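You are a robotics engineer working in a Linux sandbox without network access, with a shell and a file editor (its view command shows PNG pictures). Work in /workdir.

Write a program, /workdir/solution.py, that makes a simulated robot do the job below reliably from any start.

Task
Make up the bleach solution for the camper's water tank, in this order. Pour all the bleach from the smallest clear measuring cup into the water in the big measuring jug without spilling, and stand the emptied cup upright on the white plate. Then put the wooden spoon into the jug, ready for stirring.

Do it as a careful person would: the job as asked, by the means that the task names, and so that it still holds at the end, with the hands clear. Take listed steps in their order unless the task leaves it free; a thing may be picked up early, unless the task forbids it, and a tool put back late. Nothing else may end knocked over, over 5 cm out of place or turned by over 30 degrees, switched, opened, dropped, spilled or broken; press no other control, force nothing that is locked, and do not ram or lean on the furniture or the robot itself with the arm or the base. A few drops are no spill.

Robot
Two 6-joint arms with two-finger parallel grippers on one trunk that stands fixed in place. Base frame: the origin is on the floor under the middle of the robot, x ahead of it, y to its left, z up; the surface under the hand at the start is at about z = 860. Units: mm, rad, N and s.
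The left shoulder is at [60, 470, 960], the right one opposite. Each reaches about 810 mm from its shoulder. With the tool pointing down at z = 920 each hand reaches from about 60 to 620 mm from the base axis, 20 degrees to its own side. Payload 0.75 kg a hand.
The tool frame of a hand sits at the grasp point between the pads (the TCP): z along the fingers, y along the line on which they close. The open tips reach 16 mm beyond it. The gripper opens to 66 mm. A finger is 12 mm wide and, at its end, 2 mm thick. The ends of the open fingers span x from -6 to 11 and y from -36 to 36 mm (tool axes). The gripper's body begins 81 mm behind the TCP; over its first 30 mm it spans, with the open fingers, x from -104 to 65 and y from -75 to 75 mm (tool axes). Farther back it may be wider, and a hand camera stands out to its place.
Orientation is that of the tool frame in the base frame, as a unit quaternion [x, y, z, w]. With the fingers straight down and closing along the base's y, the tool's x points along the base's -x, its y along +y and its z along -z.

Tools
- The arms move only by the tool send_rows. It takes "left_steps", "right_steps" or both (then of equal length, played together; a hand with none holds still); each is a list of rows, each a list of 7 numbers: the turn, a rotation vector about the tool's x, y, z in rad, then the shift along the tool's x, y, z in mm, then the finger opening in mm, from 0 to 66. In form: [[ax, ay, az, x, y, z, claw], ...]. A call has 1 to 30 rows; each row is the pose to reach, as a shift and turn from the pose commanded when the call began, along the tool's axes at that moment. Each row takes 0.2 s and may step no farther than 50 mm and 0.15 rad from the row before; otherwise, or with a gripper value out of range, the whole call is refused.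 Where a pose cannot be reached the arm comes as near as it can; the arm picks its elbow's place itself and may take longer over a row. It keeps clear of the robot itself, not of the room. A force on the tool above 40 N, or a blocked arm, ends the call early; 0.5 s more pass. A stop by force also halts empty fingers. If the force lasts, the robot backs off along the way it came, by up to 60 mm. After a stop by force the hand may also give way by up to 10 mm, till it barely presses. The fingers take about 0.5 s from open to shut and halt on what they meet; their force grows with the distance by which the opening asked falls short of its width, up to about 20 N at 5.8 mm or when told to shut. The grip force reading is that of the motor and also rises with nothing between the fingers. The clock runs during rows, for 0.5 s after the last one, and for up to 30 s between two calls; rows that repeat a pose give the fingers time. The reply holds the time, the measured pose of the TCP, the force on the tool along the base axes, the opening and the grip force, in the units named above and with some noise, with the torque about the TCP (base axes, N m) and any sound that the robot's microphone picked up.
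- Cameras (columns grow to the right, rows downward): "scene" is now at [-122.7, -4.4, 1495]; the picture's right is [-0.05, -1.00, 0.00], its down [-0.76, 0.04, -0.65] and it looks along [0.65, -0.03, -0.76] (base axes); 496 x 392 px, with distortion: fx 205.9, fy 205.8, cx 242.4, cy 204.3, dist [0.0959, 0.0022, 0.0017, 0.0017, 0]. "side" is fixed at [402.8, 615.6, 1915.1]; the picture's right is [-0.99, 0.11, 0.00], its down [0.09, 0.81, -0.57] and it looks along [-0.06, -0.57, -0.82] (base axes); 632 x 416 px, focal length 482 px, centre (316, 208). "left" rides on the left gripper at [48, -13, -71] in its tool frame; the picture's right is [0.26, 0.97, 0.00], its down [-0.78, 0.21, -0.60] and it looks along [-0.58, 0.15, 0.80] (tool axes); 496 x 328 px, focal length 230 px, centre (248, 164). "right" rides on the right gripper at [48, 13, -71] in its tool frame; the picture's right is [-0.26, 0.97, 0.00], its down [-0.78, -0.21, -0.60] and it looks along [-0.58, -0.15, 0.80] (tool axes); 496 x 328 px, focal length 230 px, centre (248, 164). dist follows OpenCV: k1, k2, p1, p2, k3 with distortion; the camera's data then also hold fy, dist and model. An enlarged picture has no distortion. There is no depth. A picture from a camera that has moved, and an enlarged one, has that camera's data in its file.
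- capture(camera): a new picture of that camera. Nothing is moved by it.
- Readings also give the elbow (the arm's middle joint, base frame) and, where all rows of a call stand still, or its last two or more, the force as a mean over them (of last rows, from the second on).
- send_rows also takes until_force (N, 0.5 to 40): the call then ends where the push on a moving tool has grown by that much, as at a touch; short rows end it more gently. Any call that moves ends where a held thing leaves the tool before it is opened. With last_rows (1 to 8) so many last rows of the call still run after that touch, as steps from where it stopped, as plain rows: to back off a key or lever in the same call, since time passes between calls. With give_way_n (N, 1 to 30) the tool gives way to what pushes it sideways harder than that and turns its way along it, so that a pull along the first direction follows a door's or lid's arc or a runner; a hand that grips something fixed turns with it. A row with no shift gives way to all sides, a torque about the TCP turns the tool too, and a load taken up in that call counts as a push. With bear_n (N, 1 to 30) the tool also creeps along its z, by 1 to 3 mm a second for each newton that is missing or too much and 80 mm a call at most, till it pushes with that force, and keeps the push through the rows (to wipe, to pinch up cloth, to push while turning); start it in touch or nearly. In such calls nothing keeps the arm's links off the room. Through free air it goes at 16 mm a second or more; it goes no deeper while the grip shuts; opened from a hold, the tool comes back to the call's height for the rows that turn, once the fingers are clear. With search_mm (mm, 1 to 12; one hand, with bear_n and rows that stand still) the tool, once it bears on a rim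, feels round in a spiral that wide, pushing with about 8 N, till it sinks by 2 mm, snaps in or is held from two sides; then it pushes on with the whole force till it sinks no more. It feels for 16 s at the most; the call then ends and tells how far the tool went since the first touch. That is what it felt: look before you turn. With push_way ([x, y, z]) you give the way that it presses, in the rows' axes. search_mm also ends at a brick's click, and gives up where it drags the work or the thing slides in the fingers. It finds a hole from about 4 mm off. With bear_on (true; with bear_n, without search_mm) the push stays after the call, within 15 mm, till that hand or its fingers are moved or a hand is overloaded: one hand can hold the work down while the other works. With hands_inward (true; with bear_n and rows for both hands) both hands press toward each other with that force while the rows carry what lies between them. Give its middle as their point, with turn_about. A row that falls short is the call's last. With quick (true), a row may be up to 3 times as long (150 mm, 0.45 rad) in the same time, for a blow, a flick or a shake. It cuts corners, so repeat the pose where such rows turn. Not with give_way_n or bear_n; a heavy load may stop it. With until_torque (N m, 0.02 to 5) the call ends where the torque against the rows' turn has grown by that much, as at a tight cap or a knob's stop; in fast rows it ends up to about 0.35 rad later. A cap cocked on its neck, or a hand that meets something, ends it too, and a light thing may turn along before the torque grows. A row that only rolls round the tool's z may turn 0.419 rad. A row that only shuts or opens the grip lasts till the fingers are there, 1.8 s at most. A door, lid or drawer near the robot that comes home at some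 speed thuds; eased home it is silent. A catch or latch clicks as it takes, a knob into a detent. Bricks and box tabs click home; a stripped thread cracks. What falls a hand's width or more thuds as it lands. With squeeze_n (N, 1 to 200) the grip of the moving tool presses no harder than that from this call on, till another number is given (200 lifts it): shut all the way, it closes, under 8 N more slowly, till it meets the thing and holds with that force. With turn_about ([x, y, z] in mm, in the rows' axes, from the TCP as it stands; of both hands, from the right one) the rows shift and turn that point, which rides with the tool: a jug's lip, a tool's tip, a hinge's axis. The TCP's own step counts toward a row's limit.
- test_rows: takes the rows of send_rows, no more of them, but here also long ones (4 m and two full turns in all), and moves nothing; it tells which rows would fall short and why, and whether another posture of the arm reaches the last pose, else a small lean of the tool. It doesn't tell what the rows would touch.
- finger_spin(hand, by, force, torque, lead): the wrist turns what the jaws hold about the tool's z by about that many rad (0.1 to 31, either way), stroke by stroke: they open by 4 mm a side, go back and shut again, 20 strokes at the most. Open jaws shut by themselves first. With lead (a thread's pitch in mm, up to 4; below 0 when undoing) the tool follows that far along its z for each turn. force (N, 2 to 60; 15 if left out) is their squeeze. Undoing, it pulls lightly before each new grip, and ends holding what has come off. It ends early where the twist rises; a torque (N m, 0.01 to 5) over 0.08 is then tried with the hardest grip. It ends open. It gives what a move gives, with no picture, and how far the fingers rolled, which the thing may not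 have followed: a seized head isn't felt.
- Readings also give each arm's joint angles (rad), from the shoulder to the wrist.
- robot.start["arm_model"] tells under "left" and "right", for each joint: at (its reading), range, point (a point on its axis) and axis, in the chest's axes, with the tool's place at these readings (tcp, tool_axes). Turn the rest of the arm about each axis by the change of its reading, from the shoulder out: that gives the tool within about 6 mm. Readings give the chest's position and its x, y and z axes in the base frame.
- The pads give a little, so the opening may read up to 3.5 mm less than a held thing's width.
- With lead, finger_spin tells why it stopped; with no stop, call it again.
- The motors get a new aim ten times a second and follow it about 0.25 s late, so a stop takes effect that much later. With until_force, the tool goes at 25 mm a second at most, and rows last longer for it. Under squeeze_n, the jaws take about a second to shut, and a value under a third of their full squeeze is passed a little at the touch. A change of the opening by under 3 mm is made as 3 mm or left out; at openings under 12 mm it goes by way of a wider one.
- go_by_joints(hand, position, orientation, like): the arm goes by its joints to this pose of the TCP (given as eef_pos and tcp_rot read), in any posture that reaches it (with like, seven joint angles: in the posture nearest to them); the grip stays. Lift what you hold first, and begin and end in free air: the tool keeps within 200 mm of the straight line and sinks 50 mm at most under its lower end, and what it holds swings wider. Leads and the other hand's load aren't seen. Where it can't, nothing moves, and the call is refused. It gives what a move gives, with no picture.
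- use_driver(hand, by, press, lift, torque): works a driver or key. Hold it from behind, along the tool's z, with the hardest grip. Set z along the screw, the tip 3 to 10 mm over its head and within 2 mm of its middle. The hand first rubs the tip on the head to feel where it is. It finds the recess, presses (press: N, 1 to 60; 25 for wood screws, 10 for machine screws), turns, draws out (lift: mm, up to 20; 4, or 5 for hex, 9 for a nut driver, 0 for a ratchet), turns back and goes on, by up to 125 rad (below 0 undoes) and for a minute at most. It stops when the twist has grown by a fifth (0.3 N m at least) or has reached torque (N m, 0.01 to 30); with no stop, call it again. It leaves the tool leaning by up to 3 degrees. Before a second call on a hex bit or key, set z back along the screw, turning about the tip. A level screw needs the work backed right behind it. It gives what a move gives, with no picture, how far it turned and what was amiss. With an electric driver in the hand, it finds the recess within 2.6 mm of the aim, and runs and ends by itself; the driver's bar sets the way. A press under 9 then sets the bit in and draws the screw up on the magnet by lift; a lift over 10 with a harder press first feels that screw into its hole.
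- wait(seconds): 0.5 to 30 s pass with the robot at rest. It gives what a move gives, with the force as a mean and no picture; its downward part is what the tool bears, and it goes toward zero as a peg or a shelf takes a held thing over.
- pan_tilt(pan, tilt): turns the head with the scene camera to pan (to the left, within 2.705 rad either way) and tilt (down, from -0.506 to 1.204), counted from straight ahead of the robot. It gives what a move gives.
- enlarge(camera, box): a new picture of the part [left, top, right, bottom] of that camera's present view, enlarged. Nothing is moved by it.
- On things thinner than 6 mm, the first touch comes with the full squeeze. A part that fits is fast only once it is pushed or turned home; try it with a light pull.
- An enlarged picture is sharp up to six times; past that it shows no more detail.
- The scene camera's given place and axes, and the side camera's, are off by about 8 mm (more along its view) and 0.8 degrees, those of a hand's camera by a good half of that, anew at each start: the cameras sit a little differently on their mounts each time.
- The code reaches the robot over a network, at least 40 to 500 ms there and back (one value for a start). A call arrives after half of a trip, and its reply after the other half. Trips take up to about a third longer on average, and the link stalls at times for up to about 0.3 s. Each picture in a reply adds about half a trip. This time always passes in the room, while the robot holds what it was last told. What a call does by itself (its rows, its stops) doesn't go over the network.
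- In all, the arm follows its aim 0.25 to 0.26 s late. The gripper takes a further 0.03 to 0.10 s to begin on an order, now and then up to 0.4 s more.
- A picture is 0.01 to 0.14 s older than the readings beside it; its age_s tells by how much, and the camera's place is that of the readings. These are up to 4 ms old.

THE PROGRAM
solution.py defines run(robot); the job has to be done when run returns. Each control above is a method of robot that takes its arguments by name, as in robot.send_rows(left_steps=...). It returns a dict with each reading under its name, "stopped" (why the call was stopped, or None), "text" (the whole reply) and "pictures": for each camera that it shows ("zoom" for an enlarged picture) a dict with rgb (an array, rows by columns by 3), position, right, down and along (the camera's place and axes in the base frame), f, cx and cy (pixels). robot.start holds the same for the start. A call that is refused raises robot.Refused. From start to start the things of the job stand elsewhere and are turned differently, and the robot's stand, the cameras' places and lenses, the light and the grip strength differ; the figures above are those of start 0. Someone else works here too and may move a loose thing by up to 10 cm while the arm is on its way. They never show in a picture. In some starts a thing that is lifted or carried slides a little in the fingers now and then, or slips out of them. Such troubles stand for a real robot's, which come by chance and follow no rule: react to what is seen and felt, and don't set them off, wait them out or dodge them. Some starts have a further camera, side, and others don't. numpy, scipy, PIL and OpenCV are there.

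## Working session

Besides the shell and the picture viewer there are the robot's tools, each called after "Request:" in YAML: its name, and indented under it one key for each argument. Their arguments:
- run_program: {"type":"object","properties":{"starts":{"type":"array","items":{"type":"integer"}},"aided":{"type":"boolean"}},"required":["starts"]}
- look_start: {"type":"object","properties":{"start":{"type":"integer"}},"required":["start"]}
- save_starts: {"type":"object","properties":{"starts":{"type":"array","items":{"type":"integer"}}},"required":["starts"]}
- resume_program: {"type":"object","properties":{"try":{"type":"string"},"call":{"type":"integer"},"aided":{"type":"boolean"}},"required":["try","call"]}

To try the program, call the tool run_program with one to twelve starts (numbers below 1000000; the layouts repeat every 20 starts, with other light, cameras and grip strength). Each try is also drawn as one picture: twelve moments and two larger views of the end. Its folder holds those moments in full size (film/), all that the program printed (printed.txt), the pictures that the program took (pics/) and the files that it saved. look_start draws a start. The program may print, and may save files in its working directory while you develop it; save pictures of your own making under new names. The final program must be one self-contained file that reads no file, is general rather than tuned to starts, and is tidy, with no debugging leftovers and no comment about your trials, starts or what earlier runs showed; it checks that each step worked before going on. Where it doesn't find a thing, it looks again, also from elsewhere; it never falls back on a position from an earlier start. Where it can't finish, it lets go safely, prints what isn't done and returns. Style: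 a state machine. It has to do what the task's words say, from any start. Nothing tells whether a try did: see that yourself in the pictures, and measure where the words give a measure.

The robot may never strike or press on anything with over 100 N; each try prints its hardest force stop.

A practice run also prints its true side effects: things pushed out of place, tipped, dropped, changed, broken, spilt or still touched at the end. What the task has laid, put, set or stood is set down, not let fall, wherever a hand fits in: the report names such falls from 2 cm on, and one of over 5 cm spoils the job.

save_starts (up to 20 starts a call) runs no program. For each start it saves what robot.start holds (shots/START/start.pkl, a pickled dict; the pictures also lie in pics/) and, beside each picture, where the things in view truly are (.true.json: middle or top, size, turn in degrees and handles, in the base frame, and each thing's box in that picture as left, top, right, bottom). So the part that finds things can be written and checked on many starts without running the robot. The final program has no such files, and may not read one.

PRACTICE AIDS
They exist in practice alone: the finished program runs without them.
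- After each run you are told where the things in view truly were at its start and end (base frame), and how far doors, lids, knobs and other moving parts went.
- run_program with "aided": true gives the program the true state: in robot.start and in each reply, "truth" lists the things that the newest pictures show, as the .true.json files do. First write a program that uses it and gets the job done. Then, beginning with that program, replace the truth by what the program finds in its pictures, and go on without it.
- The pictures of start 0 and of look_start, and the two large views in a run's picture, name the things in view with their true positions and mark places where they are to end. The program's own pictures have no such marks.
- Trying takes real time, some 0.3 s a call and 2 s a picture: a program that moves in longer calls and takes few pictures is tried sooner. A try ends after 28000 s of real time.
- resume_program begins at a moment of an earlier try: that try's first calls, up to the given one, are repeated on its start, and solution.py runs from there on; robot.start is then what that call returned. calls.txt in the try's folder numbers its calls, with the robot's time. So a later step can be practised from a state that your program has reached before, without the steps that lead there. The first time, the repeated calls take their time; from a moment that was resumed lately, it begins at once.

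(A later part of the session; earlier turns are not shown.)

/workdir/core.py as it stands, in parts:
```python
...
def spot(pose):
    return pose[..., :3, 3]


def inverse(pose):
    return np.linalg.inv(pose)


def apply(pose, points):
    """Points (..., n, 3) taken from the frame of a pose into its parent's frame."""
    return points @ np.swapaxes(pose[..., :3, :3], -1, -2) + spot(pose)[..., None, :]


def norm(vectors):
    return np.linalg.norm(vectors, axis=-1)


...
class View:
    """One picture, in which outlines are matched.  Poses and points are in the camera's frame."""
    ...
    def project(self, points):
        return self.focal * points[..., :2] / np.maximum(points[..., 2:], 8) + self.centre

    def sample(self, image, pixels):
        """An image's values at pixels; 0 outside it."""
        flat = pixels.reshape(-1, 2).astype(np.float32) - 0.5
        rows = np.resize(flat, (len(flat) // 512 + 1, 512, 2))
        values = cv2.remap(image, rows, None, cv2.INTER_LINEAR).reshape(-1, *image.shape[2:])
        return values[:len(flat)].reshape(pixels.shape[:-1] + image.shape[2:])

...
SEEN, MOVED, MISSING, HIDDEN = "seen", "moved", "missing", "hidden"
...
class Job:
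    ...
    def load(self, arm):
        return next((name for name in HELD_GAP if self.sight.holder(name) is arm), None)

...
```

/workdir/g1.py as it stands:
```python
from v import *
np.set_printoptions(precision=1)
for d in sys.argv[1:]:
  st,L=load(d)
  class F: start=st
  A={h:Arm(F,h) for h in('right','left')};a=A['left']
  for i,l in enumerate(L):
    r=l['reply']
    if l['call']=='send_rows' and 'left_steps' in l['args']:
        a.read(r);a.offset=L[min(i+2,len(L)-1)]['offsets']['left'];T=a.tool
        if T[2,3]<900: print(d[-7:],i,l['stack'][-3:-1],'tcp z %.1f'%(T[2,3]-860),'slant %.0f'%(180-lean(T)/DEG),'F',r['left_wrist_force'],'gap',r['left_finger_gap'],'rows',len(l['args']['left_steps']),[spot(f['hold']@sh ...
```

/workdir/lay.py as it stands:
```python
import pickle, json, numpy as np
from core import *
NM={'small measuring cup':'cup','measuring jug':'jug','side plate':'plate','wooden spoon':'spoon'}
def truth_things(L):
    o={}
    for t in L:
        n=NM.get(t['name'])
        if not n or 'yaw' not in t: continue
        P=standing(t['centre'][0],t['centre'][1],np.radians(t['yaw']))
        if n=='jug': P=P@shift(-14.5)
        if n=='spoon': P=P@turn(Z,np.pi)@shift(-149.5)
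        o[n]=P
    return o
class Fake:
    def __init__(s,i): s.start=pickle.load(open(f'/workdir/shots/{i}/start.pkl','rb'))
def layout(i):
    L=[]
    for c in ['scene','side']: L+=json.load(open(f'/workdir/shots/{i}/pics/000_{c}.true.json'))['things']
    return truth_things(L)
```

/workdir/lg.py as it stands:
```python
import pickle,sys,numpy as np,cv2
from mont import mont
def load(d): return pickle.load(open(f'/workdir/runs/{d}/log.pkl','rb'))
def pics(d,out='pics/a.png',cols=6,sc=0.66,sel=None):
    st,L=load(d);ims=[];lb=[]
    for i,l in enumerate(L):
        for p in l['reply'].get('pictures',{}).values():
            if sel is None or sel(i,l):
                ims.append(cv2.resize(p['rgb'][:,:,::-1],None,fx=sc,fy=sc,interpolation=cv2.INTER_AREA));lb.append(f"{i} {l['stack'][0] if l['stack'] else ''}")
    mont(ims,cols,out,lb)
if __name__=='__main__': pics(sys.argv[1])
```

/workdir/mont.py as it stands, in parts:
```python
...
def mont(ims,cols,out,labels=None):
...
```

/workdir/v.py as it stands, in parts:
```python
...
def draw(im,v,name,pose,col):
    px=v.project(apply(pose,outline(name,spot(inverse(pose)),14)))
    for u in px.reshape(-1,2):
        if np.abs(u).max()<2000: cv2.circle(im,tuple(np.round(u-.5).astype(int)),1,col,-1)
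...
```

Request:
run_program:
  starts: [10,14,11,12,13,17]
  aided: true

```text
start 10: the program ran to its end; ended at 180 s after 109 calls; force stops 1, the hardest at 40 N; side effects: none; picture: runs/008_start10/film.png
truly, at the start (base frame, mm): small measuring cup middle [559.0, -24.0, 891.0], turned 4.0 degrees; measuring jug middle [565.0, 100.0, 932.0], turned 0.0 degrees; side plate middle [530.0, -259.0, 870.0], turned -4.0 degrees; wooden spoon middle [450.0, 325.0, 868.0], turned 82.0 degrees; sponge middle [430.0, -600.0, 876.0]; tank cupboard door turn button middle [347.0, -256.0, 777.0], turned to 0.0 degrees (shut 0.0, open 90.0)
truly, at the end (base frame, mm): small measuring cup middle [534.0, -260.0, 897.0], turned -9.0 degrees; measuring jug middle [565.0, 100.0, 932.0], turned 0.0 degrees; side plate middle [530.0, -259.0, 870.0], turned -4.0 degrees; wooden spoon middle [511.0, 125.0, 996.0], turned -54.0 degrees; sponge middle [430.0, -600.0, 876.0]; inner sink cupboard door turn button middle [347.0, 429.0, 777.0], turned to 0.0 degrees (shut 0.0, open 90.0); outer sink cupboard door turn button middle [347.0, 601.0, 777.0], turned to 0.0 degrees (shut 0.0, open 90.0)
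truly, parts that move: tank cupboard door turn button turns from 0 (shut) to 90 (open) degrees: 0 at the start, 0 to 0 on the way, 0 at the end; inner sink cupboard door turn button turns from 0 (shut) to 90 (open) degrees: 0 at the start, 0 to 0 on the way, 0 at the end; outer sink cupboard door turn button turns from 0 (shut) to 90 (open) degrees: 0 at the start, 0 to 0 on the way, 0 at the end; pump cupboard door turn button turns from 0 (shut) to 90 (open) degrees: 0 at the start, 0 to 0 on the way, 0 at the end; light switch turns from 0 (shut) to 50 (open) degrees: -0 at the start, -0 to -0 on the way, -0 at the end; water pump switch turns from 0 (shut) to 50 (open) degrees: -0 at the start, -0 to -0 on the way, -0 at the end; tank test button slides from 0 (shut) to 4 (open) mm: -0 at the start, -0 to -0 on the way, -0 at the end; battery switch turns from 0 (shut) to 90 (open) degrees: 90 at the start, 90 to 90 on the way, 90 at the end
Setback in dip_spoon: the left arm was stopped: stopped in row 6 (left hand): the held thing left the tool; the commanded pose is now the measured one.
Setback in take_spoon: the left arm was stopped: stopped in row 1 (left hand): the force on the tool passed its limit at 40 N (the readings are from after the stop); the commanded pose is now the measured one.
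Done: the bleach is in the jug, the cup is on the plate and the spoon is in the jug.
cpu 28

start 14: the program ran to its end; ended at 395 s after 226 calls; force stops 10, the hardest at 42 N; side effects: none; picture: runs/008_start14/film.png
truly, at the start (base frame, mm): small measuring cup middle [418.0, -25.0, 891.0], turned 87.0 degrees; measuring jug middle [544.0, 119.0, 932.0], turned -17.0 degrees; side plate middle [477.0, -299.0, 870.0], turned -173.0 degrees; wooden spoon middle [420.0, 371.0, 868.0], turned -88.0 degrees; sponge middle [480.0, -550.0, 876.0]; inner sink cupboard door turn button middle [397.0, 479.0, 777.0], turned to 0.0 degrees (shut 0.0, open 90.0); outer sink cupboard door turn button middle [397.0, 651.0, 777.0], turned to 0.0 degrees (shut 0.0, open 90.0)
truly, at the end (base frame, mm): small measuring cup middle [475.0, -298.0, 897.0], turned 53.0 degrees; measuring jug middle [544.0, 119.0, 932.0], turned -17.0 degrees; side plate middle [477.0, -299.0, 870.0], turned -173.0 degrees; wooden spoon middle [400.0, 381.0, 868.0], turned -84.0 degrees; inner sink cupboard door turn button middle [397.0, 479.0, 777.0], turned to 0.0 degrees (shut 0.0, open 90.0); outer sink cupboard door turn button middle [397.0, 651.0, 777.0], turned to 0.0 degrees (shut 0.0, open 90.0); sponge middle [480.0, -550.0, 876.0]; inner sink cupboard door middle [413.0, 401.0, 436.0], turned to 0.0 degrees (shut 0.0, open 110.0)
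truly, parts that move: inner sink cupboard door turn button turns from 0 (shut) to 90 (open) degrees: 0 at the start, 0 to 0 on the way, 0 at the end; outer sink cupboard door turn button turns from 0 (shut) to 90 (open) degrees: 0 at the start, 0 to 0 on the way, 0 at the end; pump cupboard door turn button turns from 0 (shut) to 90 (open) degrees: 0 at the start, 0 to 0 on the way, 0 at the end; tank cupboard door turn button turns from 0 (shut) to 90 (open) degrees: 0 at the start, 0 to 0 on the way, 0 at the end; inner sink cupboard door turns from 0 (shut) to 110 (open) degrees: 0 at the start, 0 to 0 on the way, 0 at the end
Setback in take_spoon: the left arm was stopped: stopped in row 1 (left hand): the force on the tool passed its limit at 40 N (the readings are from after the stop); the commanded pose is now the measured one.
Setback in take_spoon: the left arm was stopped: stopped in row 1 (left hand): the force on the tool passed its limit at 40 N (the readings are from after the stop); the commanded pose is now the measured one.
Setback in take_spoon: the left arm was stopped: stopped in row 1 (left hand): the force on the tool passed its limit at 40 N (the readings are from after the stop); the commanded pose is now the measured one.
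Setback in take_spoon: the left arm was stopped: stopped in row 1 (left hand): the force on the tool passed its limit at 40 N (the readings are from after the stop); the commanded pose is now the measured one.
Setback in take_spoon: the left arm was stopped: stopped in row 1 (left hand): the force on the tool passed its limit at 40 N (the readings are from after the stop); the commanded pose is now the measured one.
Setback in dip_spoon: the left arm was stopped: stopped in row 8 (left hand): the held thing left the tool; the commanded pose is now the measured one.
Setback in take_spoon: the left arm was stopped: stopped in row 1 (left hand): the force on the tool passed its limit at 40 N (the readings are from after the stop); the commanded pose is now the measured one.
Setback in take_spoon: the left arm was stopped: stopped in row 1 (left hand): the force on the tool passed its limit at 40 N (the readings are from after the stop); the commanded pose is now the measured one.
Setback in take_spoon: the left arm was stopped: stopped in row 1 (left hand): the force on the tool passed its limit at 42 N (the readings are from after the stop); the commanded pose is now the measured one.
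Setback in take_spoon: the fingers missed the spoon.
Setback in take_spoon: the left arm was stopped: stopped in row 1 (left hand): the force on the tool passed its limit at 40 N (the readings are from after the stop); the commanded pose is now the measured one.
Setback in take_spoon: the fingers missed the spoon.
The left hand could not be cleared: the left arm was stopped: stopped in row 1 (left hand): the force on the tool passed its limit at 40 N (the readings are from after the stop); the commanded pose is now the measured one.
Not done: put the spoon into the jug; make sure that the cup still stands on the plate
cpu 52

start 11: the program ran to its end; ended at 365 s after 237 calls; force stops 9, the hardest at 40 N; side effects: none; picture: runs/008_start11/film.png
truly, at the start (base frame, mm): small measuring cup middle [520.0, -84.0, 891.0], turned 123.0 degrees; measuring jug middle [448.0, 63.0, 932.0], turned 179.0 degrees; side plate middle [495.0, -400.0, 870.0], turned -154.0 degrees; wooden spoon middle [458.0, 278.0, 868.0], turned 20.0 degrees; outer sink cupboard door turn button middle [347.0, 501.0, 777.0], turned to 0.0 degrees (shut 0.0, open 90.0); sponge middle [430.0, -700.0, 876.0]; tank cupboard door turn button middle [347.0, -356.0, 777.0], turned to 0.0 degrees (shut 0.0, open 90.0); inner sink cupboard door turn button middle [347.0, 329.0, 777.0], turned to 0.0 degrees (shut 0.0, open 90.0)
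truly, at the end (base frame, mm): small measuring cup middle [498.0, -399.0, 897.0], turned 83.0 degrees; measuring jug middle [450.0, 56.0, 932.0], turned 177.0 degrees; side plate middle [495.0, -400.0, 870.0], turned -154.0 degrees; wooden spoon middle [434.0, 87.0, 994.0], turned -63.0 degrees; sponge middle [430.0, -700.0, 876.0]; outer sink cupboard door turn button middle [347.0, 501.0, 777.0], turned to 0.0 degrees (shut 0.0, open 90.0); tank cupboard door turn button middle [347.0, -356.0, 777.0], turned to 0.0 degrees (shut 0.0, open 90.0); inner sink cupboard door turn button middle [347.0, 329.0, 777.0], turned to 0.0 degrees (shut 0.0, open 90.0)
truly, parts that move: outer sink cupboard door turn button turns from 0 (shut) to 90 (open) degrees: 0 at the start, 0 to 0 on the way, 0 at the end; tank cupboard door turn button turns from 0 (shut) to 90 (open) degrees: 0 at the start, 0 to 0 on the way, 0 at the end; inner sink cupboard door turn button turns from 0 (shut) to 90 (open) degrees: 0 at the start, 0 to 0 on the way, 0 at the end; pump cupboard door turn button turns from 0 (shut) to 90 (open) degrees: 0 at the start, 0 to 0 on the way, 0 at the end; water pump switch turns from 0 (shut) to 50 (open) degrees: -0 at the start, -0 to -0 on the way, -0 at the end; battery switch turns from 0 (shut) to 90 (open) degrees: 90 at the start, 90 to 90 on the way, 90 at the end; light switch turns from 0 (shut) to 50 (open) degrees: -0 at the start, -0 to -0 on the way, -0 at the end; tank test button slides from 0 (shut) to 4 (open) mm: -0 at the start, -0 to -0 on the way, -0 at the end
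Setback in take_spoon: the left arm was stopped: stopped in row 1 (left hand): the force on the tool passed its limit at 40 N (the readings are from after the stop); the commanded pose is now the measured one.
Setback in take_spoon: the left arm was stopped: stopped in row 1 (left hand): the force on the tool passed its limit at 40 N (the readings are from after the stop); the commanded pose is now the measured one.
Setback in take_spoon: the left arm was stopped: stopped in row 1 (left hand): the force on the tool passed its limit at 40 N (the readings are from after the stop); the commanded pose is now the measured one.
Setback in take_spoon: the spoon has moved.
Setback in take_spoon: the left arm was stopped: stopped in row 1 (left hand): the force on the tool passed its limit at 40 N (the readings are from after the stop); the commanded pose is now the measured one.
Setback in take_spoon: the left arm was stopped: stopped in row 1 (left hand): the force on the tool passed its limit at 40 N (the readings are from after the stop); the commanded pose is now the measured one.
Setback in take_spoon: the left arm was stopped: stopped in row 1 (left hand): the force on the tool passed its limit at 40 N (the readings are from after the stop); the commanded pose is now the measured one.
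Setback in take_spoon: the left arm was stopped: stopped in row 1 (left hand): the force on the tool passed its limit at 40 N (the readings are from after the stop); the commanded pose is now the measured one.
Setback in take_spoon: the left arm was stopped: stopped in row 1 (left hand): the force on the tool passed its limit at 40 N (the readings are from after the stop); the commanded pose is now the measured one.
Setback in take_spoon: the left arm was stopped: stopped in row 1 (left hand): the force on the tool passed its limit at 40 N (the readings are from after the stop); the commanded pose is now the measured one.
Done: the bleach is in the jug, the cup is on the plate and the spoon is in the jug.
cpu 50

start 12: the program ran to its end; ended at 125 s after 77 calls; force stops 0; side effects: none; picture: runs/008_start12/film.png
truly, at the start (base frame, mm): small measuring cup middle [446.0, -179.0, 891.0], turned 137.0 degrees; measuring jug middle [442.0, 19.0, 932.0], turned -136.0 degrees; side plate middle [433.0, -391.0, 870.0], turned 176.0 degrees; wooden spoon middle [434.0, 204.0, 868.0], turned 5.0 degrees; inner sink cupboard door turn button middle [297.0, 429.0, 777.0], turned to 0.0 degrees (shut 0.0, open 90.0); outer sink cupboard door turn button middle [297.0, 601.0, 777.0], turned to 0.0 degrees (shut 0.0, open 90.0); tank cupboard door turn button middle [296.0, -256.0, 777.0], turned to 0.0 degrees (shut 0.0, open 90.0)
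truly, at the end (base frame, mm): small measuring cup middle [434.0, -392.0, 897.0], turned 115.0 degrees; measuring jug middle [442.0, 19.0, 932.0], turned -136.0 degrees; side plate middle [433.0, -391.0, 870.0], turned 176.0 degrees; wooden spoon middle [467.0, -7.0, 989.0], turned 118.0 degrees; sponge middle [380.0, -600.0, 876.0]; inner sink cupboard door turn button middle [297.0, 429.0, 777.0], turned to 0.0 degrees (shut 0.0, open 90.0); outer sink cupboard door turn button middle [297.0, 601.0, 777.0], turned to 0.0 degrees (shut 0.0, open 90.0)
truly, parts that move: inner sink cupboard door turn button turns from 0 (shut) to 90 (open) degrees: 0 at the start, 0 to 0 on the way, 0 at the end; outer sink cupboard door turn button turns from 0 (shut) to 90 (open) degrees: 0 at the start, 0 to 0 on the way, 0 at the end; tank cupboard door turn button turns from 0 (shut) to 90 (open) degrees: 0 at the start, 0 to 0 on the way, 0 at the end; pump cupboard door turn button turns from 0 (shut) to 90 (open) degrees: 0 at the start, 0 to 0 on the way, 0 at the end; tank test button slides from 0 (shut) to 4 (open) mm: -0 at the start, -0 to -0 on the way, -0 at the end
Done: the bleach is in the jug, the cup is on the plate and the spoon is in the jug.
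cpu 21

start 13: the program ran to its end; ended at 563 s after 263 calls; force stops 0; side effects: none; picture: runs/008_start13/film.png
truly, at the start (base frame, mm): small measuring cup middle [524.0, -196.0, 891.0], turned -99.0 degrees; measuring jug middle [477.0, -71.0, 932.0], turned -9.0 degrees; side plate middle [433.0, -408.0, 870.0], turned 82.0 degrees; wooden spoon middle [389.0, 178.0, 868.0], turned 73.0 degrees; inner sink cupboard door turn button middle [297.0, 429.0, 777.0], turned to 0.0 degrees (shut 0.0, open 90.0); outer sink cupboard door turn button middle [297.0, 601.0, 777.0], turned to 0.0 degrees (shut 0.0, open 90.0); tank cupboard door turn button middle [296.0, -256.0, 777.0], turned to 0.0 degrees (shut 0.0, open 90.0)
truly, at the end (base frame, mm): small measuring cup middle [435.0, -411.0, 897.0], turned -129.0 degrees; measuring jug middle [478.0, -71.0, 932.0], turned -9.0 degrees; side plate middle [433.0, -408.0, 870.0], turned 82.0 degrees; wooden spoon middle [501.0, -79.0, 990.0], turned 178.0 degrees; sponge middle [380.0, -600.0, 876.0]; inner sink cupboard door turn button middle [297.0, 429.0, 777.0], turned to 0.0 degrees (shut 0.0, open 90.0); outer sink cupboard door turn button middle [297.0, 601.0, 777.0], turned to 0.0 degrees (shut 0.0, open 90.0)
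truly, parts that move: inner sink cupboard door turn button turns from 0 (shut) to 90 (open) degrees: 0 at the start, 0 to 0 on the way, 0 at the end; outer sink cupboard door turn button turns from 0 (shut) to 90 (open) degrees: 0 at the start, 0 to 0 on the way, 0 at the end; tank cupboard door turn button turns from 0 (shut) to 90 (open) degrees: 0 at the start, 0 to 0 on the way, 0 at the end; pump cupboard door turn button turns from 0 (shut) to 90 (open) degrees: 0 at the start, 0 to 0 on the way, 0 at the end; tank test button slides from 0 (shut) to 4 (open) mm: -0 at the start, -0 to -0 on the way, -0 at the end; light switch turns from 0 (shut) to 50 (open) degrees: -0 at the start, -0 to -0 on the way, -0 at the end; water pump switch turns from 0 (shut) to 50 (open) degrees: -0 at the start, -0 to -0 on the way, -0 at the end; battery switch turns from 0 (shut) to 90 (open) degrees: 90 at the start, 90 to 90 on the way, 90 at the end
Setback in dip_spoon: the left arm was stopped: stopped in row 9 (left hand): the held thing left the tool; the commanded pose is now the measured one.
Setback in take_spoon: the spoon is not seen where it was.
Setback in take_spoon: the spoon is not seen where it was.
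Setback in take_spoon: the spoon is not seen where it was.
Setback in take_spoon: the spoon is not seen where it was.
Setback in take_spoon: the spoon is not seen where it was.
Setback in take_spoon: the spoon is not seen where it was.
Setback in take_spoon: the spoon is not seen where it was.
Setback in take_spoon: the spoon is not seen where it was.
Setback in take_spoon: the spoon is not seen where it was.
Setback in take_spoon: the spoon is not seen where it was.
Setback in take_spoon: the spoon is not seen where it was.
Not done: put the spoon into the jug; make sure that the cup still stands on the plate
cpu 120

start 17: the program ran to its end; ended at 109 s after 58 calls; force stops 0; side effects: stirrer is still touched; picture: runs/008_start17/film.png
truly, at the start (base frame, mm): small measuring cup middle [579.0, -156.0, 891.0], turned 56.0 degrees; measuring jug middle [552.0, -24.0, 932.0], turned -170.0 degrees; side plate middle [503.0, -377.0, 870.0], turned -137.0 degrees; wooden spoon middle [532.0, 206.0, 868.0], turned 118.0 degrees; sponge middle [480.0, -600.0, 876.0]; inner sink cupboard door turn button middle [397.0, 429.0, 777.0], turned to 0.0 degrees (shut 0.0, open 90.0); outer sink cupboard door turn button middle [397.0, 601.0, 777.0], turned to 0.0 degrees (shut 0.0, open 90.0); tank cupboard door turn button middle [397.0, -256.0, 777.0], turned to 0.0 degrees (shut 0.0, open 90.0)
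truly, at the end (base frame, mm): small measuring cup middle [504.0, -376.0, 897.0], turned 38.0 degrees; measuring jug middle [552.0, -24.0, 932.0], turned -170.0 degrees; side plate middle [503.0, -377.0, 870.0], turned -137.0 degrees; wooden spoon middle [531.0, 205.0, 868.0], turned 119.0 degrees; inner sink cupboard door turn button middle [397.0, 429.0, 777.0], turned to 0.0 degrees (shut 0.0, open 90.0); pump cupboard door turn button middle [397.0, -84.0, 777.0], turned to 0.0 degrees (shut 0.0, open 90.0); sample cup middle [825.0, 60.0, 904.0], turned -82.0 degrees; sponge middle [480.0, -600.0, 876.0]; outer sink cupboard door turn button middle [397.0, 601.0, 777.0], turned to 0.0 degrees (shut 0.0, open 90.0); sink plug middle [900.0, 300.0, 878.0], turned -90.0 degrees
truly, parts that move: inner sink cupboard door turn button turns from 0 (shut) to 90 (open) degrees: 0 at the start, 0 to 0 on the way, 0 at the end; outer sink cupboard door turn button turns from 0 (shut) to 90 (open) degrees: 0 at the start, 0 to 0 on the way, 0 at the end; tank cupboard door turn button turns from 0 (shut) to 90 (open) degrees: 0 at the start, 0 to 0 on the way, 0 at the end; pump cupboard door turn button turns from 0 (shut) to 90 (open) degrees: 0 at the start, 0 to 0 on the way, 0 at the end; tank test button slides from 0 (shut) to 4 (open) mm: -0 at the start, -0 to -0 on the way, -0 at the end; light switch turns from 0 (shut) to 50 (open) degrees: -0 at the start, -0 to -0 on the way, -0 at the end; water pump switch turns from 0 (shut) to 50 (open) degrees: -0 at the start, -0 to -0 on the way, -0 at the end; battery switch turns from 0 (shut) to 90 (open) degrees: 90 at the start, 90 to 90 on the way, 90 at the end
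Traceback (most recent call last):
  File "solution.py", line 1549, in run
    rec.job=Job(rec);rec.job.run()
                     ~~~~~~~~~~~^^
  File "solution.py", line 1182, in run
    state = state()
  File "solution.py", line 1297, in fetch_spoon
    paths, costs = spoon_moves(arm, self.things, self.sight.hold("spoon")[None], place[None])
                   ~~~~~~~~~~~^^^^^^^^^^^^^^^^^^^^^^^^^^^^^^^^^^^^^^^^^^^^^^^^^^^^^^^^^^^^^^^
  File "solution.py", line 1038, in spoon_moves
    start = things["spoon"] @ shift(SPOON_BALANCE)
            ~~~~~~^^^^^^^^^
KeyError: 'spoon'

cpu 17
```

```bash
cd /workdir && python g1.py 008_start10 008_start12 008_start13 008_start17| cut -c1-150; python g1.py 008_start14 | head -14 | cut -c1-150; python g1.py 008_start11 | head -8| cut -c1-150; python - <<'E'
from v import *
st,L=load('008_start14')
for i,l in enumerate(L[:70]):
    r=l['reply']
    if l['call']=='send_rows' and 'left_steps' in l['args']: print(i,l['stack'][-3:-1],r['left_eef_pos'],r['left_joint angles'],r['left_wrist_force'],np.round(l['args']['left_steps'][-1],2).tolist(),bool(r['stopped']))
E
```

```text
start10 53 ['move', 'send'] tcp z 15.2 slant 0 F [2.1, -0.7, 11.9] gap 44.2 rows 6 []
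start10 55 ['grip', 'send'] tcp z 15.2 slant 0 F [4.1, -2.1, 13.3] gap 10.9 rows 2 [array([ 1.8, -0. ,  9. ])]
start10 71 ['move', 'send'] tcp z 15.2 slant 0 F [3.9, -1.6, 14.8] gap 45.0 rows 7 []
start10 73 ['grip', 'send'] tcp z 14.7 slant 0 F [-1.0, 0.2, -0.8] gap 19.2 rows 2 []
start10 75 ['grip', 'send'] tcp z 14.7 slant 0 F [4.0, -3.0, 2.3] gap 44.1 rows 2 []
start10 86 ['move', 'send'] tcp z 14.1 slant 0 F [1.4, 0.8, 13.0] gap 44.2 rows 7 []
start10 88 ['grip', 'send'] tcp z 13.9 slant 0 F [-4.4, 2.1, 10.5] gap 11.0 rows 2 [array([0.8, 0. , 8.1])]
start12 53 ['move', 'send'] tcp z 14.0 slant 1 F [2.3, -1.5, 12.5] gap 44.2 rows 7 []
start12 55 ['grip', 'send'] tcp z 13.5 slant 0 F [-0.4, 0.6, 14.0] gap 11.2 rows 2 [array([32.9,  0.4,  8.6])]
start13 51 ['move', 'send'] tcp z 17.0 slant 0 F [2.8, -1.7, 15.9] gap 44.5 rows 6 []
start13 53 ['grip', 'send'] tcp z 16.6 slant 0 F [-4.6, 4.3, 13.6] gap 10.9 rows 2 [array([ 1. , -0. ,  8.6])]
start17 54 ['move', 'send'] tcp z 18.4 slant 15 F [0.9, 1.8, 14.5] gap 44.2 rows 7 []
start17 56 ['grip', 'send'] tcp z 17.9 slant 15 F [0.2, 1.3, 12.9] gap 9.4 rows 2 [array([-95.1,   1.9,  37.5])]
start14 55 ['move', 'send'] tcp z 15.4 slant 1 F [0.8, -0.6, 13.1] gap 44.3 rows 7 []
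start14 57 ['grip', 'send'] tcp z 15.4 slant 0 F [-0.2, 1.3, -2.1] gap 35.1 rows 2 []
start14 59 ['grip', 'send'] tcp z 15.1 slant 0 F [5.6, -0.2, 2.8] gap 65.9 rows 2 []
start14 69 ['move', 'send'] tcp z 14.2 slant 0 F [4.1, -1.8, 16.6] gap 44.6 rows 7 []
start14 71 ['grip', 'send'] tcp z 14.3 slant 0 F [-3.1, 0.0, -2.0] gap 14.1 rows 2 []
start14 73 ['grip', 'send'] tcp z 14.8 slant 0 F [0.2, -0.5, -0.2] gap 44.1 rows 2 []
start14 84 ['move', 'send'] tcp z 14.5 slant 0 F [2.2, -0.3, 14.3] gap 44.3 rows 7 []
start14 86 ['grip', 'send'] tcp z 14.7 slant 0 F [-1.3, -0.8, 0.9] gap 10.9 rows 2 []
start14 88 ['grip', 'send'] tcp z 14.7 slant 0 F [-0.5, 0.4, -0.2] gap 43.9 rows 2 []
start14 99 ['move', 'send'] tcp z 14.5 slant 1 F [1.0, -1.3, 15.1] gap 44.2 rows 6 []
start14 101 ['grip', 'send'] tcp z 14.4 slant 0 F [0.5, -0.7, -0.9] gap 16.4 rows 2 []
start14 103 ['grip', 'send'] tcp z 14.4 slant 0 F [4.4, 0.9, 2.2] gap 44.3 rows 2 []
start14 114 ['move', 'send'] tcp z 14.7 slant 1 F [-0.3, -0.6, 13.2] gap 44.3 rows 7 []
start14 116 ['grip', 'send'] tcp z 14.9 slant 1 F [-4.8, -0.5, -1.7] gap 33.8 rows 2 []
start11 54 ['move', 'send'] tcp z 16.6 slant 0 F [3.9, -3.5, 21.7] gap 44.9 rows 7 []
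start11 56 ['grip', 'send'] tcp z 17.2 slant 1 F [0.7, -1.0, -0.7] gap 21.8 rows 2 []
start11 58 ['grip', 'send'] tcp z 17.2 slant 1 F [0.5, -1.9, 0.2] gap 43.7 rows 2 []
start11 70 ['move', 'send'] tcp z 16.0 slant 0 F [5.4, -3.9, 19.7] gap 44.5 rows 7 []
start11 72 ['grip', 'send'] tcp z 15.9 slant 0 F [-5.5, 2.4, -2.0] gap 24.6 rows 2 []
start11 74 ['grip', 'send'] tcp z 15.9 slant 0 F [1.8, -0.9, 1.4] gap 44.5 rows 2 []
start11 86 ['move', 'send'] tcp z 15.9 slant 0 F [-0.7, -0.6, 18.9] gap 44.9 rows 7 []
start11 88 ['grip', 'send'] tcp z 15.7 slant 0 F [-0.8, -0.7, -2.0] gap 10.9 rows 2 []
49 ['move', 'send'] [344.1, 385.8, 1090.3] [0.284, -0.374, 0.0, 1.869, 0.003, 1.388, 0.0] [11.5, -2.6, 6.4] [0.04, -0.28, 0.29, -42.22, -83.63, 88.91, 66.0] False
51 ['move', 'send'] [419.9, 417.1, 989.1] [0.131, 0.033, 0.0, 1.77, 0.026, 1.328, -1.41] [-12.5, 0.7, -3.3] [0.18, 0.21, 1.24, -36.06, 55.07, 117.93, 44.0] False
53 ['move', 'send'] [416.8, 428.4, 922.5] [0.099, 0.099, 0.0, 1.92, 0.035, 1.122, -1.454] [2.0, -2.2, 6.0] [0.02, -0.0, 0.0, 12.56, -7.27, 70.1, 44.0] False
55 ['move', 'send'] [418.9, 431.3, 876.2] [0.094, 0.178, 0.0, 1.99, 0.028, 0.969, -1.464] [0.8, -0.6, 13.1] [-0.0, 0.01, 0.0, 4.93, 2.19, 48.6, 44.0] False
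57 ['grip', 'send'] [417.8, 431.3, 876.4] [0.096, 0.178, 0.0, 1.99, 0.026, 0.974, -1.464] [-0.2, 1.3, -2.1] [-0.0, 0.0, -0.0, -0.0, -0.0, 0.0, 0.0] True
59 ['grip', 'send'] [417.6, 431.2, 876.3] [0.096, 0.178, 0.0, 1.991, 0.026, 0.974, -1.464] [5.6, -0.2, 2.8] [0.0, 0.0, 0.0, -0.0, 0.0, -0.0, 66.0] False
60 ['move', 'send'] [417.2, 430.1, 951.0] [0.096, 0.054, 0.0, 1.876, 0.03, 1.197, -1.466] [1.5, 0.2, -9.2] [-0.04, -0.01, 0.01, -3.77, 2.01, -85.57, 66.0] False
61 ['move', 'send'] [296.6, 472.3, 1184.3] [-0.042, -0.325, 0.0, 1.482, 0.04, 1.977, -0.056] [0.5, -1.1, -7.1] [0.02, 0.01, -1.53, 37.54, -115.84, -232.5, 66.0] False
63 ['move', 'send'] [343.3, 396.5, 1087.7] [0.232, -0.372, 0.0, 1.874, 0.033, 1.401, -0.052] [11.5, -2.2, 6.6] [0.03, -0.26, 0.27, -42.89, -73.7, 89.84, 66.0] False
65 ['move', 'send'] [417.4, 428.0, 990.5] [0.093, 0.019, 0.0, 1.784, 0.044, 1.328, -1.468] [-11.1, 0.2, 0.2] [0.17, 0.19, 1.25, -38.18, 56.72, 112.49, 44.0] False
67 ['move', 'send'] [414.5, 432.1, 923.7] [0.089, 0.091, 0.0, 1.929, 0.033, 1.124, -1.456] [1.9, -0.2, 5.8] [0.02, 0.02, -0.03, 7.76, -7.68, 70.27, 44.0] False
69 ['move', 'send'] [417.0, 432.8, 876.1] [0.086, 0.176, 0.0, 1.995, 0.042, 0.972, -1.471] [4.1, -1.8, 16.6] [-0.0, -0.0, 0.0, 2.36, 2.27, 49.23, 44.0] FalseTraceback (most recent call last):
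  File "/workdir/g1.py", line 11, in <module>
    if T[2,3]<900: print(d[-7:],i,l['stack'][-3:-1],'tcp z %.1f'%(T[2,3]-860),'slant %.0f'%(180-lean(T)/DEG),'F',r['left_wrist_force'],'gap',r['left_finger_gap'],'rows',len(l['args']['left_steps']),[spot(f['hold']@shift(205,0,6)) for f in L[i+1]['finds'] if f['hold'] is not None])
                                                                                                                                                                                                                                               ~^^^^^
IndexError: list index out of range
```

```bash
cd /workdir && cat > mv.py <<'E'
# when did resting things truly move
from v import *
for d in sys.argv[1:]:
    st,L=load(d);last={}
    for i,l in enumerate(L):
        for n,t in l['truth'].items():
            c=np.array(t['centre'])
            if n in last and norm(c-last[n][0])>1.9 and (n in('jug','plate') or (n not in l['held'] and not last[n][2])): print(d[4:],n,'between',last[n][1],i,l['stack'][0],c-last[n][0])
            if n not in last or l['call']=='enlarge' and norm(c-last[n][0])>0 or any(f['name']==n for f in l['finds']): last[n]=(c,i,n in l['held'])
E
python mv.py 008_start11 008_start13 008_start12 008_start10 | head -30; python v.py 008_start13 56 84 | cut -c1-150
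```

```text
start11 spoon between 99 100 take_spoon [ 17. -54.   0.]
start11 spoon between 99 101 take_spoon [ 18. -59.   0.]
start11 spoon between 101 102 take_spoon [  8. -26.   0.]
start11 spoon between 149 150 take_spoon [ 2. -3.  0.]
start11 spoon between 149 151 recover [ 2. -3.  0.]
start11 spoon between 149 152 recover [ 2. -3.  0.]
start11 spoon between 149 153 recover [ 2. -3.  0.]
start11 spoon between 149 154 recover [ 2. -3.  0.]
start11 spoon between 149 155 recover [ 2. -3.  0.]
start11 spoon between 149 156 recover [ 2. -3.  0.]
start11 spoon between 149 157 take_spoon [ 2. -3.  0.]
start11 spoon between 149 158 take_spoon [ 2. -3.  0.]
start11 spoon between 164 165 take_spoon [ 1. -2.  0.]
start11 spoon between 164 166 recover [ 1. -2.  0.]
start11 spoon between 164 167 recover [ 1. -2.  0.]
start11 spoon between 164 168 recover [ 1. -2.  0.]
start11 spoon between 164 169 recover [ 1. -2.  0.]
start11 spoon between 164 170 recover [ 1. -2.  0.]
start11 spoon between 164 171 recover [ 1. -2.  0.]
start11 spoon between 164 172 take_spoon [ 1. -2.  0.]
start11 spoon between 164 173 take_spoon [ 1. -2.  0.]
start11 spoon between 179 180 take_spoon [ 2. -1.  0.]
start11 spoon between 179 181 recover [2. 0. 0.]
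start11 spoon between 179 182 recover [2. 0. 0.]
start11 spoon between 179 183 recover [2. 0. 0.]
start11 spoon between 179 184 recover [2. 0. 0.]
start11 spoon between 179 185 recover [2. 0. 0.]
start11 spoon between 179 186 recover [2. 0. 0.]
start11 spoon between 179 187 take_spoon [2. 0. 0.]
start11 spoon between 179 188 take_spoon [2. 0. 0.]
56 dip_spoon l  | spoon moved 0.66/382 te[ 7. 12. -5.] h[12.  0. 15.] 10/13
57 dip_spoon l  | spoon seen 0.66/385 te[ 7. 11. -4.] h[11.  0. 15.] 10/13
58 dip_spoon s  | jug seen 0.92/503 e[-2.  0.  0.] 1
62 dip_spoon l  | spoon seen 0.63/375 te[  1. -14. -13.] h[12.  0. 15.] 96/93
63 dip_spoon s  | jug seen 0.88/434 e[-2.  0.  0.] 1
65 dip_spoon l  | spoon seen 0.65/381 te[ -3. -13. -12.] h[12.  0. 16.] 92/89
66 dip_spoon s  | jug seen 0.92/455 e[-2.  0.  0.] 1
67 dip_spoon STOP stopped in row 9 (left hand): the held thing left the tool; the comman
74 locate s  | spoon missing 0.53/483 
76 locate l  | spoon missing 0.11/23 
78 locate l  | spoon missing 0.70/44 
81 locate r  | spoon moved 0.75/217 e[222. 137.   4.] 23
84 take_spoon l  | spoon missing 0.07/500 e[222. 137.   4.] 23 | jug hidden 0.61/111 e[-3.  0.  0.] 1
```

View /workdir/pics/a.png

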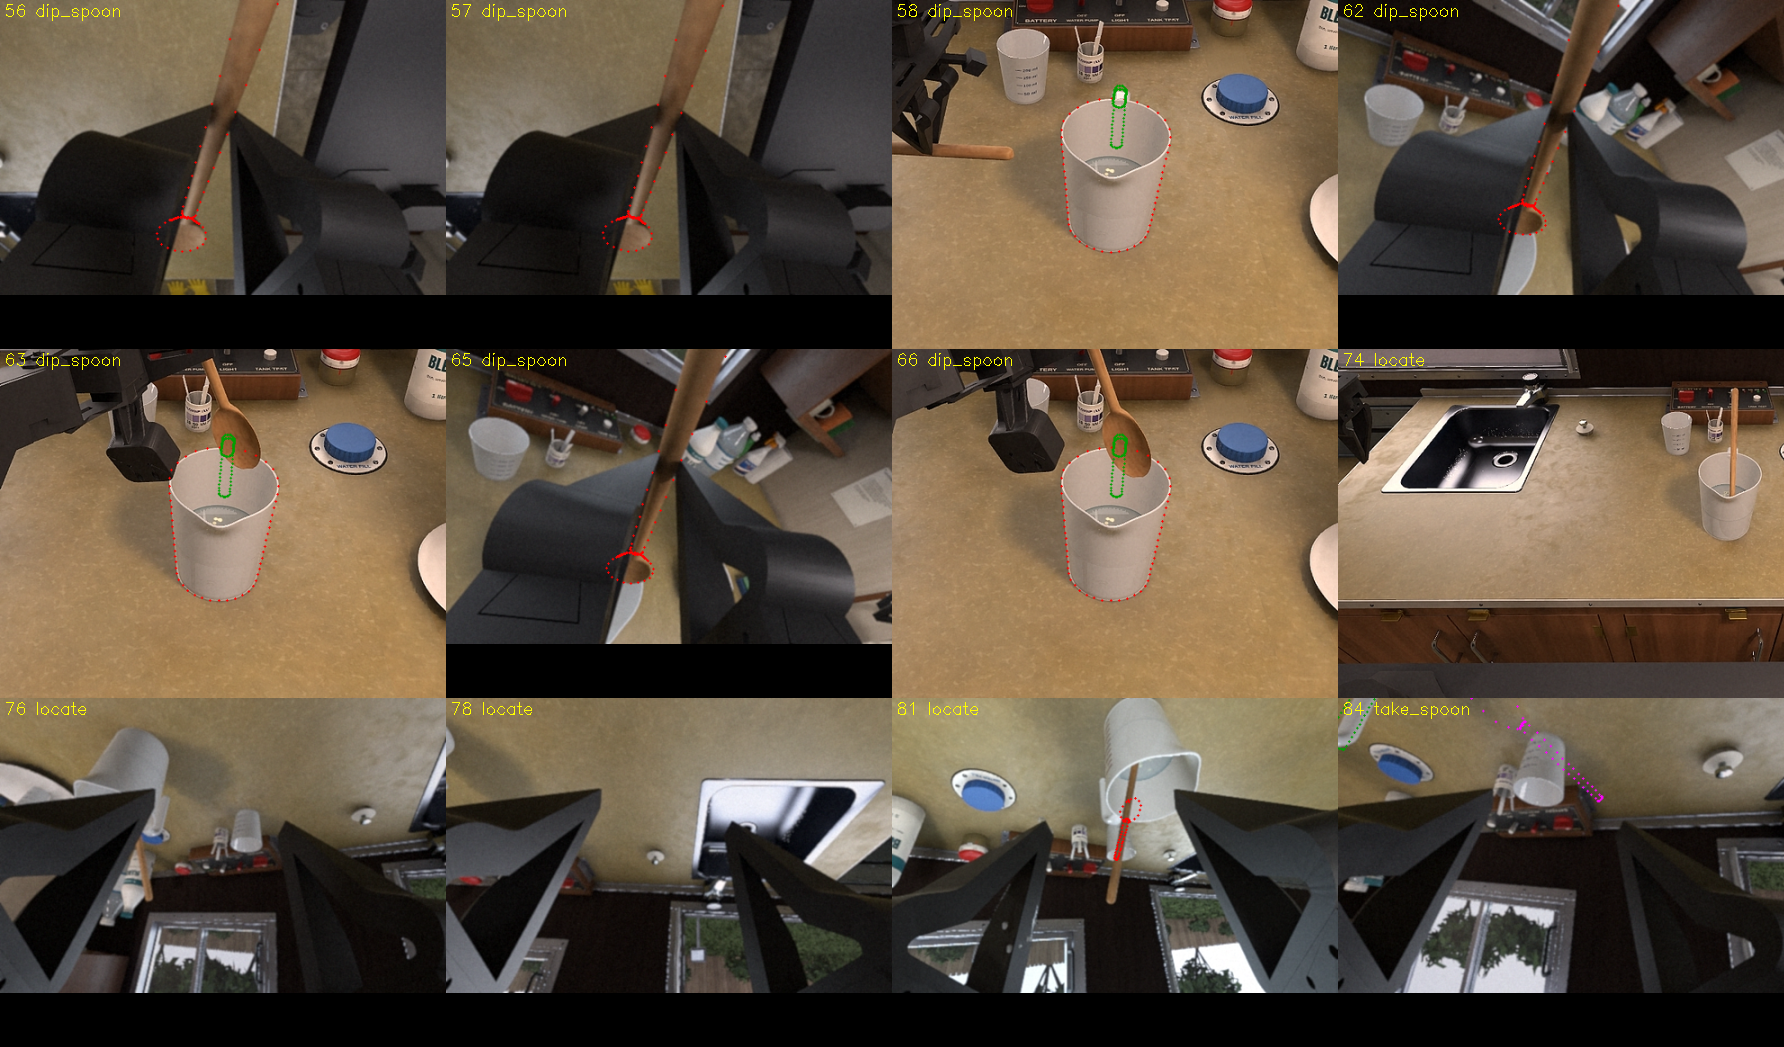

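```bash
cd /workdir && python v.py 008_start11 218 240 | cut -c1-150; python v.py 008_start10 88 110 | cut -c1-150; python v.py 008_start12 55 80 | cut -c1-150; cat > hw.py <<'E'
from v import *
np.set_printoptions(precision=1)
R={}
for d in ['008_start10','008_start12','008_start13','008_start17','007_start15','008_start11']:
    st,L=load(d)
    for l in L:
        for f in l['finds']:
            if f['name']=='spoon' and f['res']==SEEN and f['hold'] is None and l['args']['camera']=='left':
                v=View(l['reply']['pictures']['zoom']);C=f['cam']@f['pose'];eye=spot(inverse(C))
                t=cv2.GaussianBlur(v.tones[...,2],(0,0),1.0)
                for x in range(10,300,15):
                    c=np.array([x,0,6.]);ray=c-eye;side=np.cross([1,0,0],ray);side/=norm(side)
                    if norm(ray)>190: continue
                    s=np.arange(-32,32.01,.25) if x<95 else np.arange(-12,12.01,.25)
                    px=v.project(apply(C,c+s[:,None]*side))
                    if px.min()<3 or px[:,0].max()>490 or px[:,1].max()>324: continue
                    b=v.sample(v.tones[...,0],px)
                    if b.min()<4.0: continue
                    g=np.gradient(v.sample(t,px));R.setdefault(x,[]).append((s[g.argmin()]-s[g.argmax()])/2)
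print({x:(round(float(np.median(r)),1),len(r)) for x,r in sorted(R.items())})
E
python hw.py
```

```text
218 dip_spoon s  | jug seen 0.75/503 e[-3.  4. -0.] -3
220 dip_spoon l  | spoon missing 0.28/290 te[ -3. -35.  -7.] h[-51.  -0.  44.] 92/91
221 dip_spoon s  | jug seen 0.70/443 e[-3.  4. -0.] -3
223 dip_spoon l  | spoon missing 0.31/302 te[ -3. -36.  -7.] h[-51.  -0.  44.] 92/91
224 dip_spoon s  | jug seen 0.70/449 e[-3.  4. -0.] -3
226 dip_spoon l  | spoon missing 0.31/233 te[ -1. -35.  -9.] h[-51.  -0.  44.] 92/92
229 check_spoon l  end 0.43/89 end 0.43/79
233 check_spoon s  | jug moved 0.72/480 e[-4.  3. -0.] -1
234 check_spoon s  | jug seen 0.73/479 e[-3.  3. -0.] -1
235 check_spoon s  end 0.92/209
236 check_cup s  | cup seen 0.57/230 e[-6.  2. -0.] | plate seen 0.99/528 e[-11.   4.   0.]
89 take_spoon l  | spoon missing 0.37/410 te[2. 5. 1.] h[1. 0. 8.] 0/11
91 dip_spoon l  | spoon missing 0.41/388 te[0. 8. 1.] h[1. 0. 8.] 1/10
92 dip_spoon s  | jug seen 0.90/510 e[-1. -5.  0.] 0
94 dip_spoon l  | spoon missing 0.40/394 te[-2. -7. -4.] h[1. 0. 8.] 92/88
95 dip_spoon s  | jug seen 0.87/329 e[-1. -5.  0.] 0
97 dip_spoon l  | spoon missing 0.37/396 te[-2. -6. -5.] h[1. 0. 8.] 92/88
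98 dip_spoon s  | jug seen 0.87/324 e[-1. -5.  0.] 0
100 dip_spoon l  | spoon missing 0.41/366 te[ -1. -10.  -4.] h[1. 0. 8.] 92/89
103 check_spoon l  end 0.85/167
107 check_spoon s  | jug seen 0.88/485 e[-1. -5.  0.] 0
108 check_cup s  | cup seen 0.58/223 e[-4. -4. -0.] | plate seen 0.99/543 e[-3. -5.  0.]
56 take_spoon l  | spoon seen 0.89/204 te[-4. 10.  3.] h[33.  0.  9.] 2/2
58 dip_spoon l  | spoon seen 0.91/219 te[-3. 10.  1.] h[32.  0. 11.] 6/8
59 dip_spoon s  | jug seen 0.85/502 e[ -1. -10.   1.] 0
61 dip_spoon l  | spoon seen 0.81/215 te[11. 12.  9.] h[32.  0. 12.] 93/95
62 dip_spoon s  | jug seen 0.88/371 e[ -1. -10.   1.] 0
64 dip_spoon l  | spoon moved 0.84/248 te[-3. 18.  1.] h[26.  1. 13.] 105/93
65 dip_spoon l  | spoon seen 0.83/251 te[-3. 17.  2.] h[28.  1. 13.] 105/93
66 dip_spoon s  | jug seen 0.88/379 e[ -1. -10.   1.] 0
68 dip_spoon l  | spoon seen 0.75/276 te[-3. 21. -9.] h[24.  0. 15.] 94/83
71 check_spoon l  end 0.65/231 end 0.57/248 end 0.62/209
74 check_spoon s  | jug seen 0.84/481 e[ -1. -10.   1.] 0
75 check_spoon s  end 0.70/259
76 check_cup s  | cup seen 0.68/231 e[ -3. -10.  -0.] | plate seen 0.99/571 e[ -3. -11.   0.]
{70: (20.6, 3), 85: (10.1, 4), 100: (5.9, 7), 115: (5.9, 11), 130: (5.9, 11), 145: (5.9, 10), 160: (6.0, 12), 175: (5.9, 18), 190: (6.0, 22), 205: (6.1, 30), 220: (6.1, 34), 235: (6.1, 33), 250: (6.1, 32), 265: (6.2, 27), 280: (6.2, 19), 295: (5.4, 24)}
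```

```bash
cd /workdir && cat > pv.py <<'E'
# python pv.py run:i ... overlays
from v import *
ims=[];lb=[];C={}
for a in sys.argv[1:]:
    d,i=a.split(':')
    if d not in C: C={d:load(d)[1]}
    l=C[d][int(i)];p=l['reply']['pictures']['zoom'];v=View(p);im=p['rgb'][:,:,::-1].copy()
    im=(255*(im/255.)**.8).astype(np.uint8)
    for f in l['finds']:
        if f['pose'] is not None: draw(im,v,f['name'],f['cam']@f['pose'],(0,0,255) if f['res'] in(SEEN,MOVED) else (255,0,255))
    ims.append(im);lb.append(a[4:])
mont(ims,4,'pics/a.png',lb)
E
python v.py 008_start11 208 219 | cut -c1-150; python pv.py 008_start11:213 008_start11:215 008_start11:217 008_start11:220 008_start10:87 008_start10:89 008_start10:94 008_start12:64
```

```text
208 take_spoon l  | spoon seen 0.72/406 e[-7. 18.  1.] -1 | jug seen 0.57/184 e[-8. 18. -1.] -3
210 take_spoon l  | spoon seen 0.71/327 e[-8. 19.  1.] -2
212 take_spoon l  | spoon seen 0.62/304 e[-8. 19.  1.] -2
214 take_spoon l  | spoon missing 0.36/306 te[  7. -20.   0.] h[-51.  -0.  44.] 1/6
216 dip_spoon l  | spoon missing 0.27/304 te[  8. -18.   5.] h[-51.  -0.  44.] 1/6
217 dip_spoon s  | jug moved 0.74/504 e[-3.  4. -0.] -3
218 dip_spoon s  | jug seen 0.75/503 e[-3.  4. -0.] -3Traceback (most recent call last):
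  File "/workdir/pv.py", line 7, in <module>
    l=C[d][int(i)];p=l['reply']['pictures']['zoom'];v=View(p);im=p['rgb'][:,:,::-1].copy()
                     ~~~~~~~~~~~~~~~~~~~~~~^^^^^^^^
KeyError: 'zoom'
```

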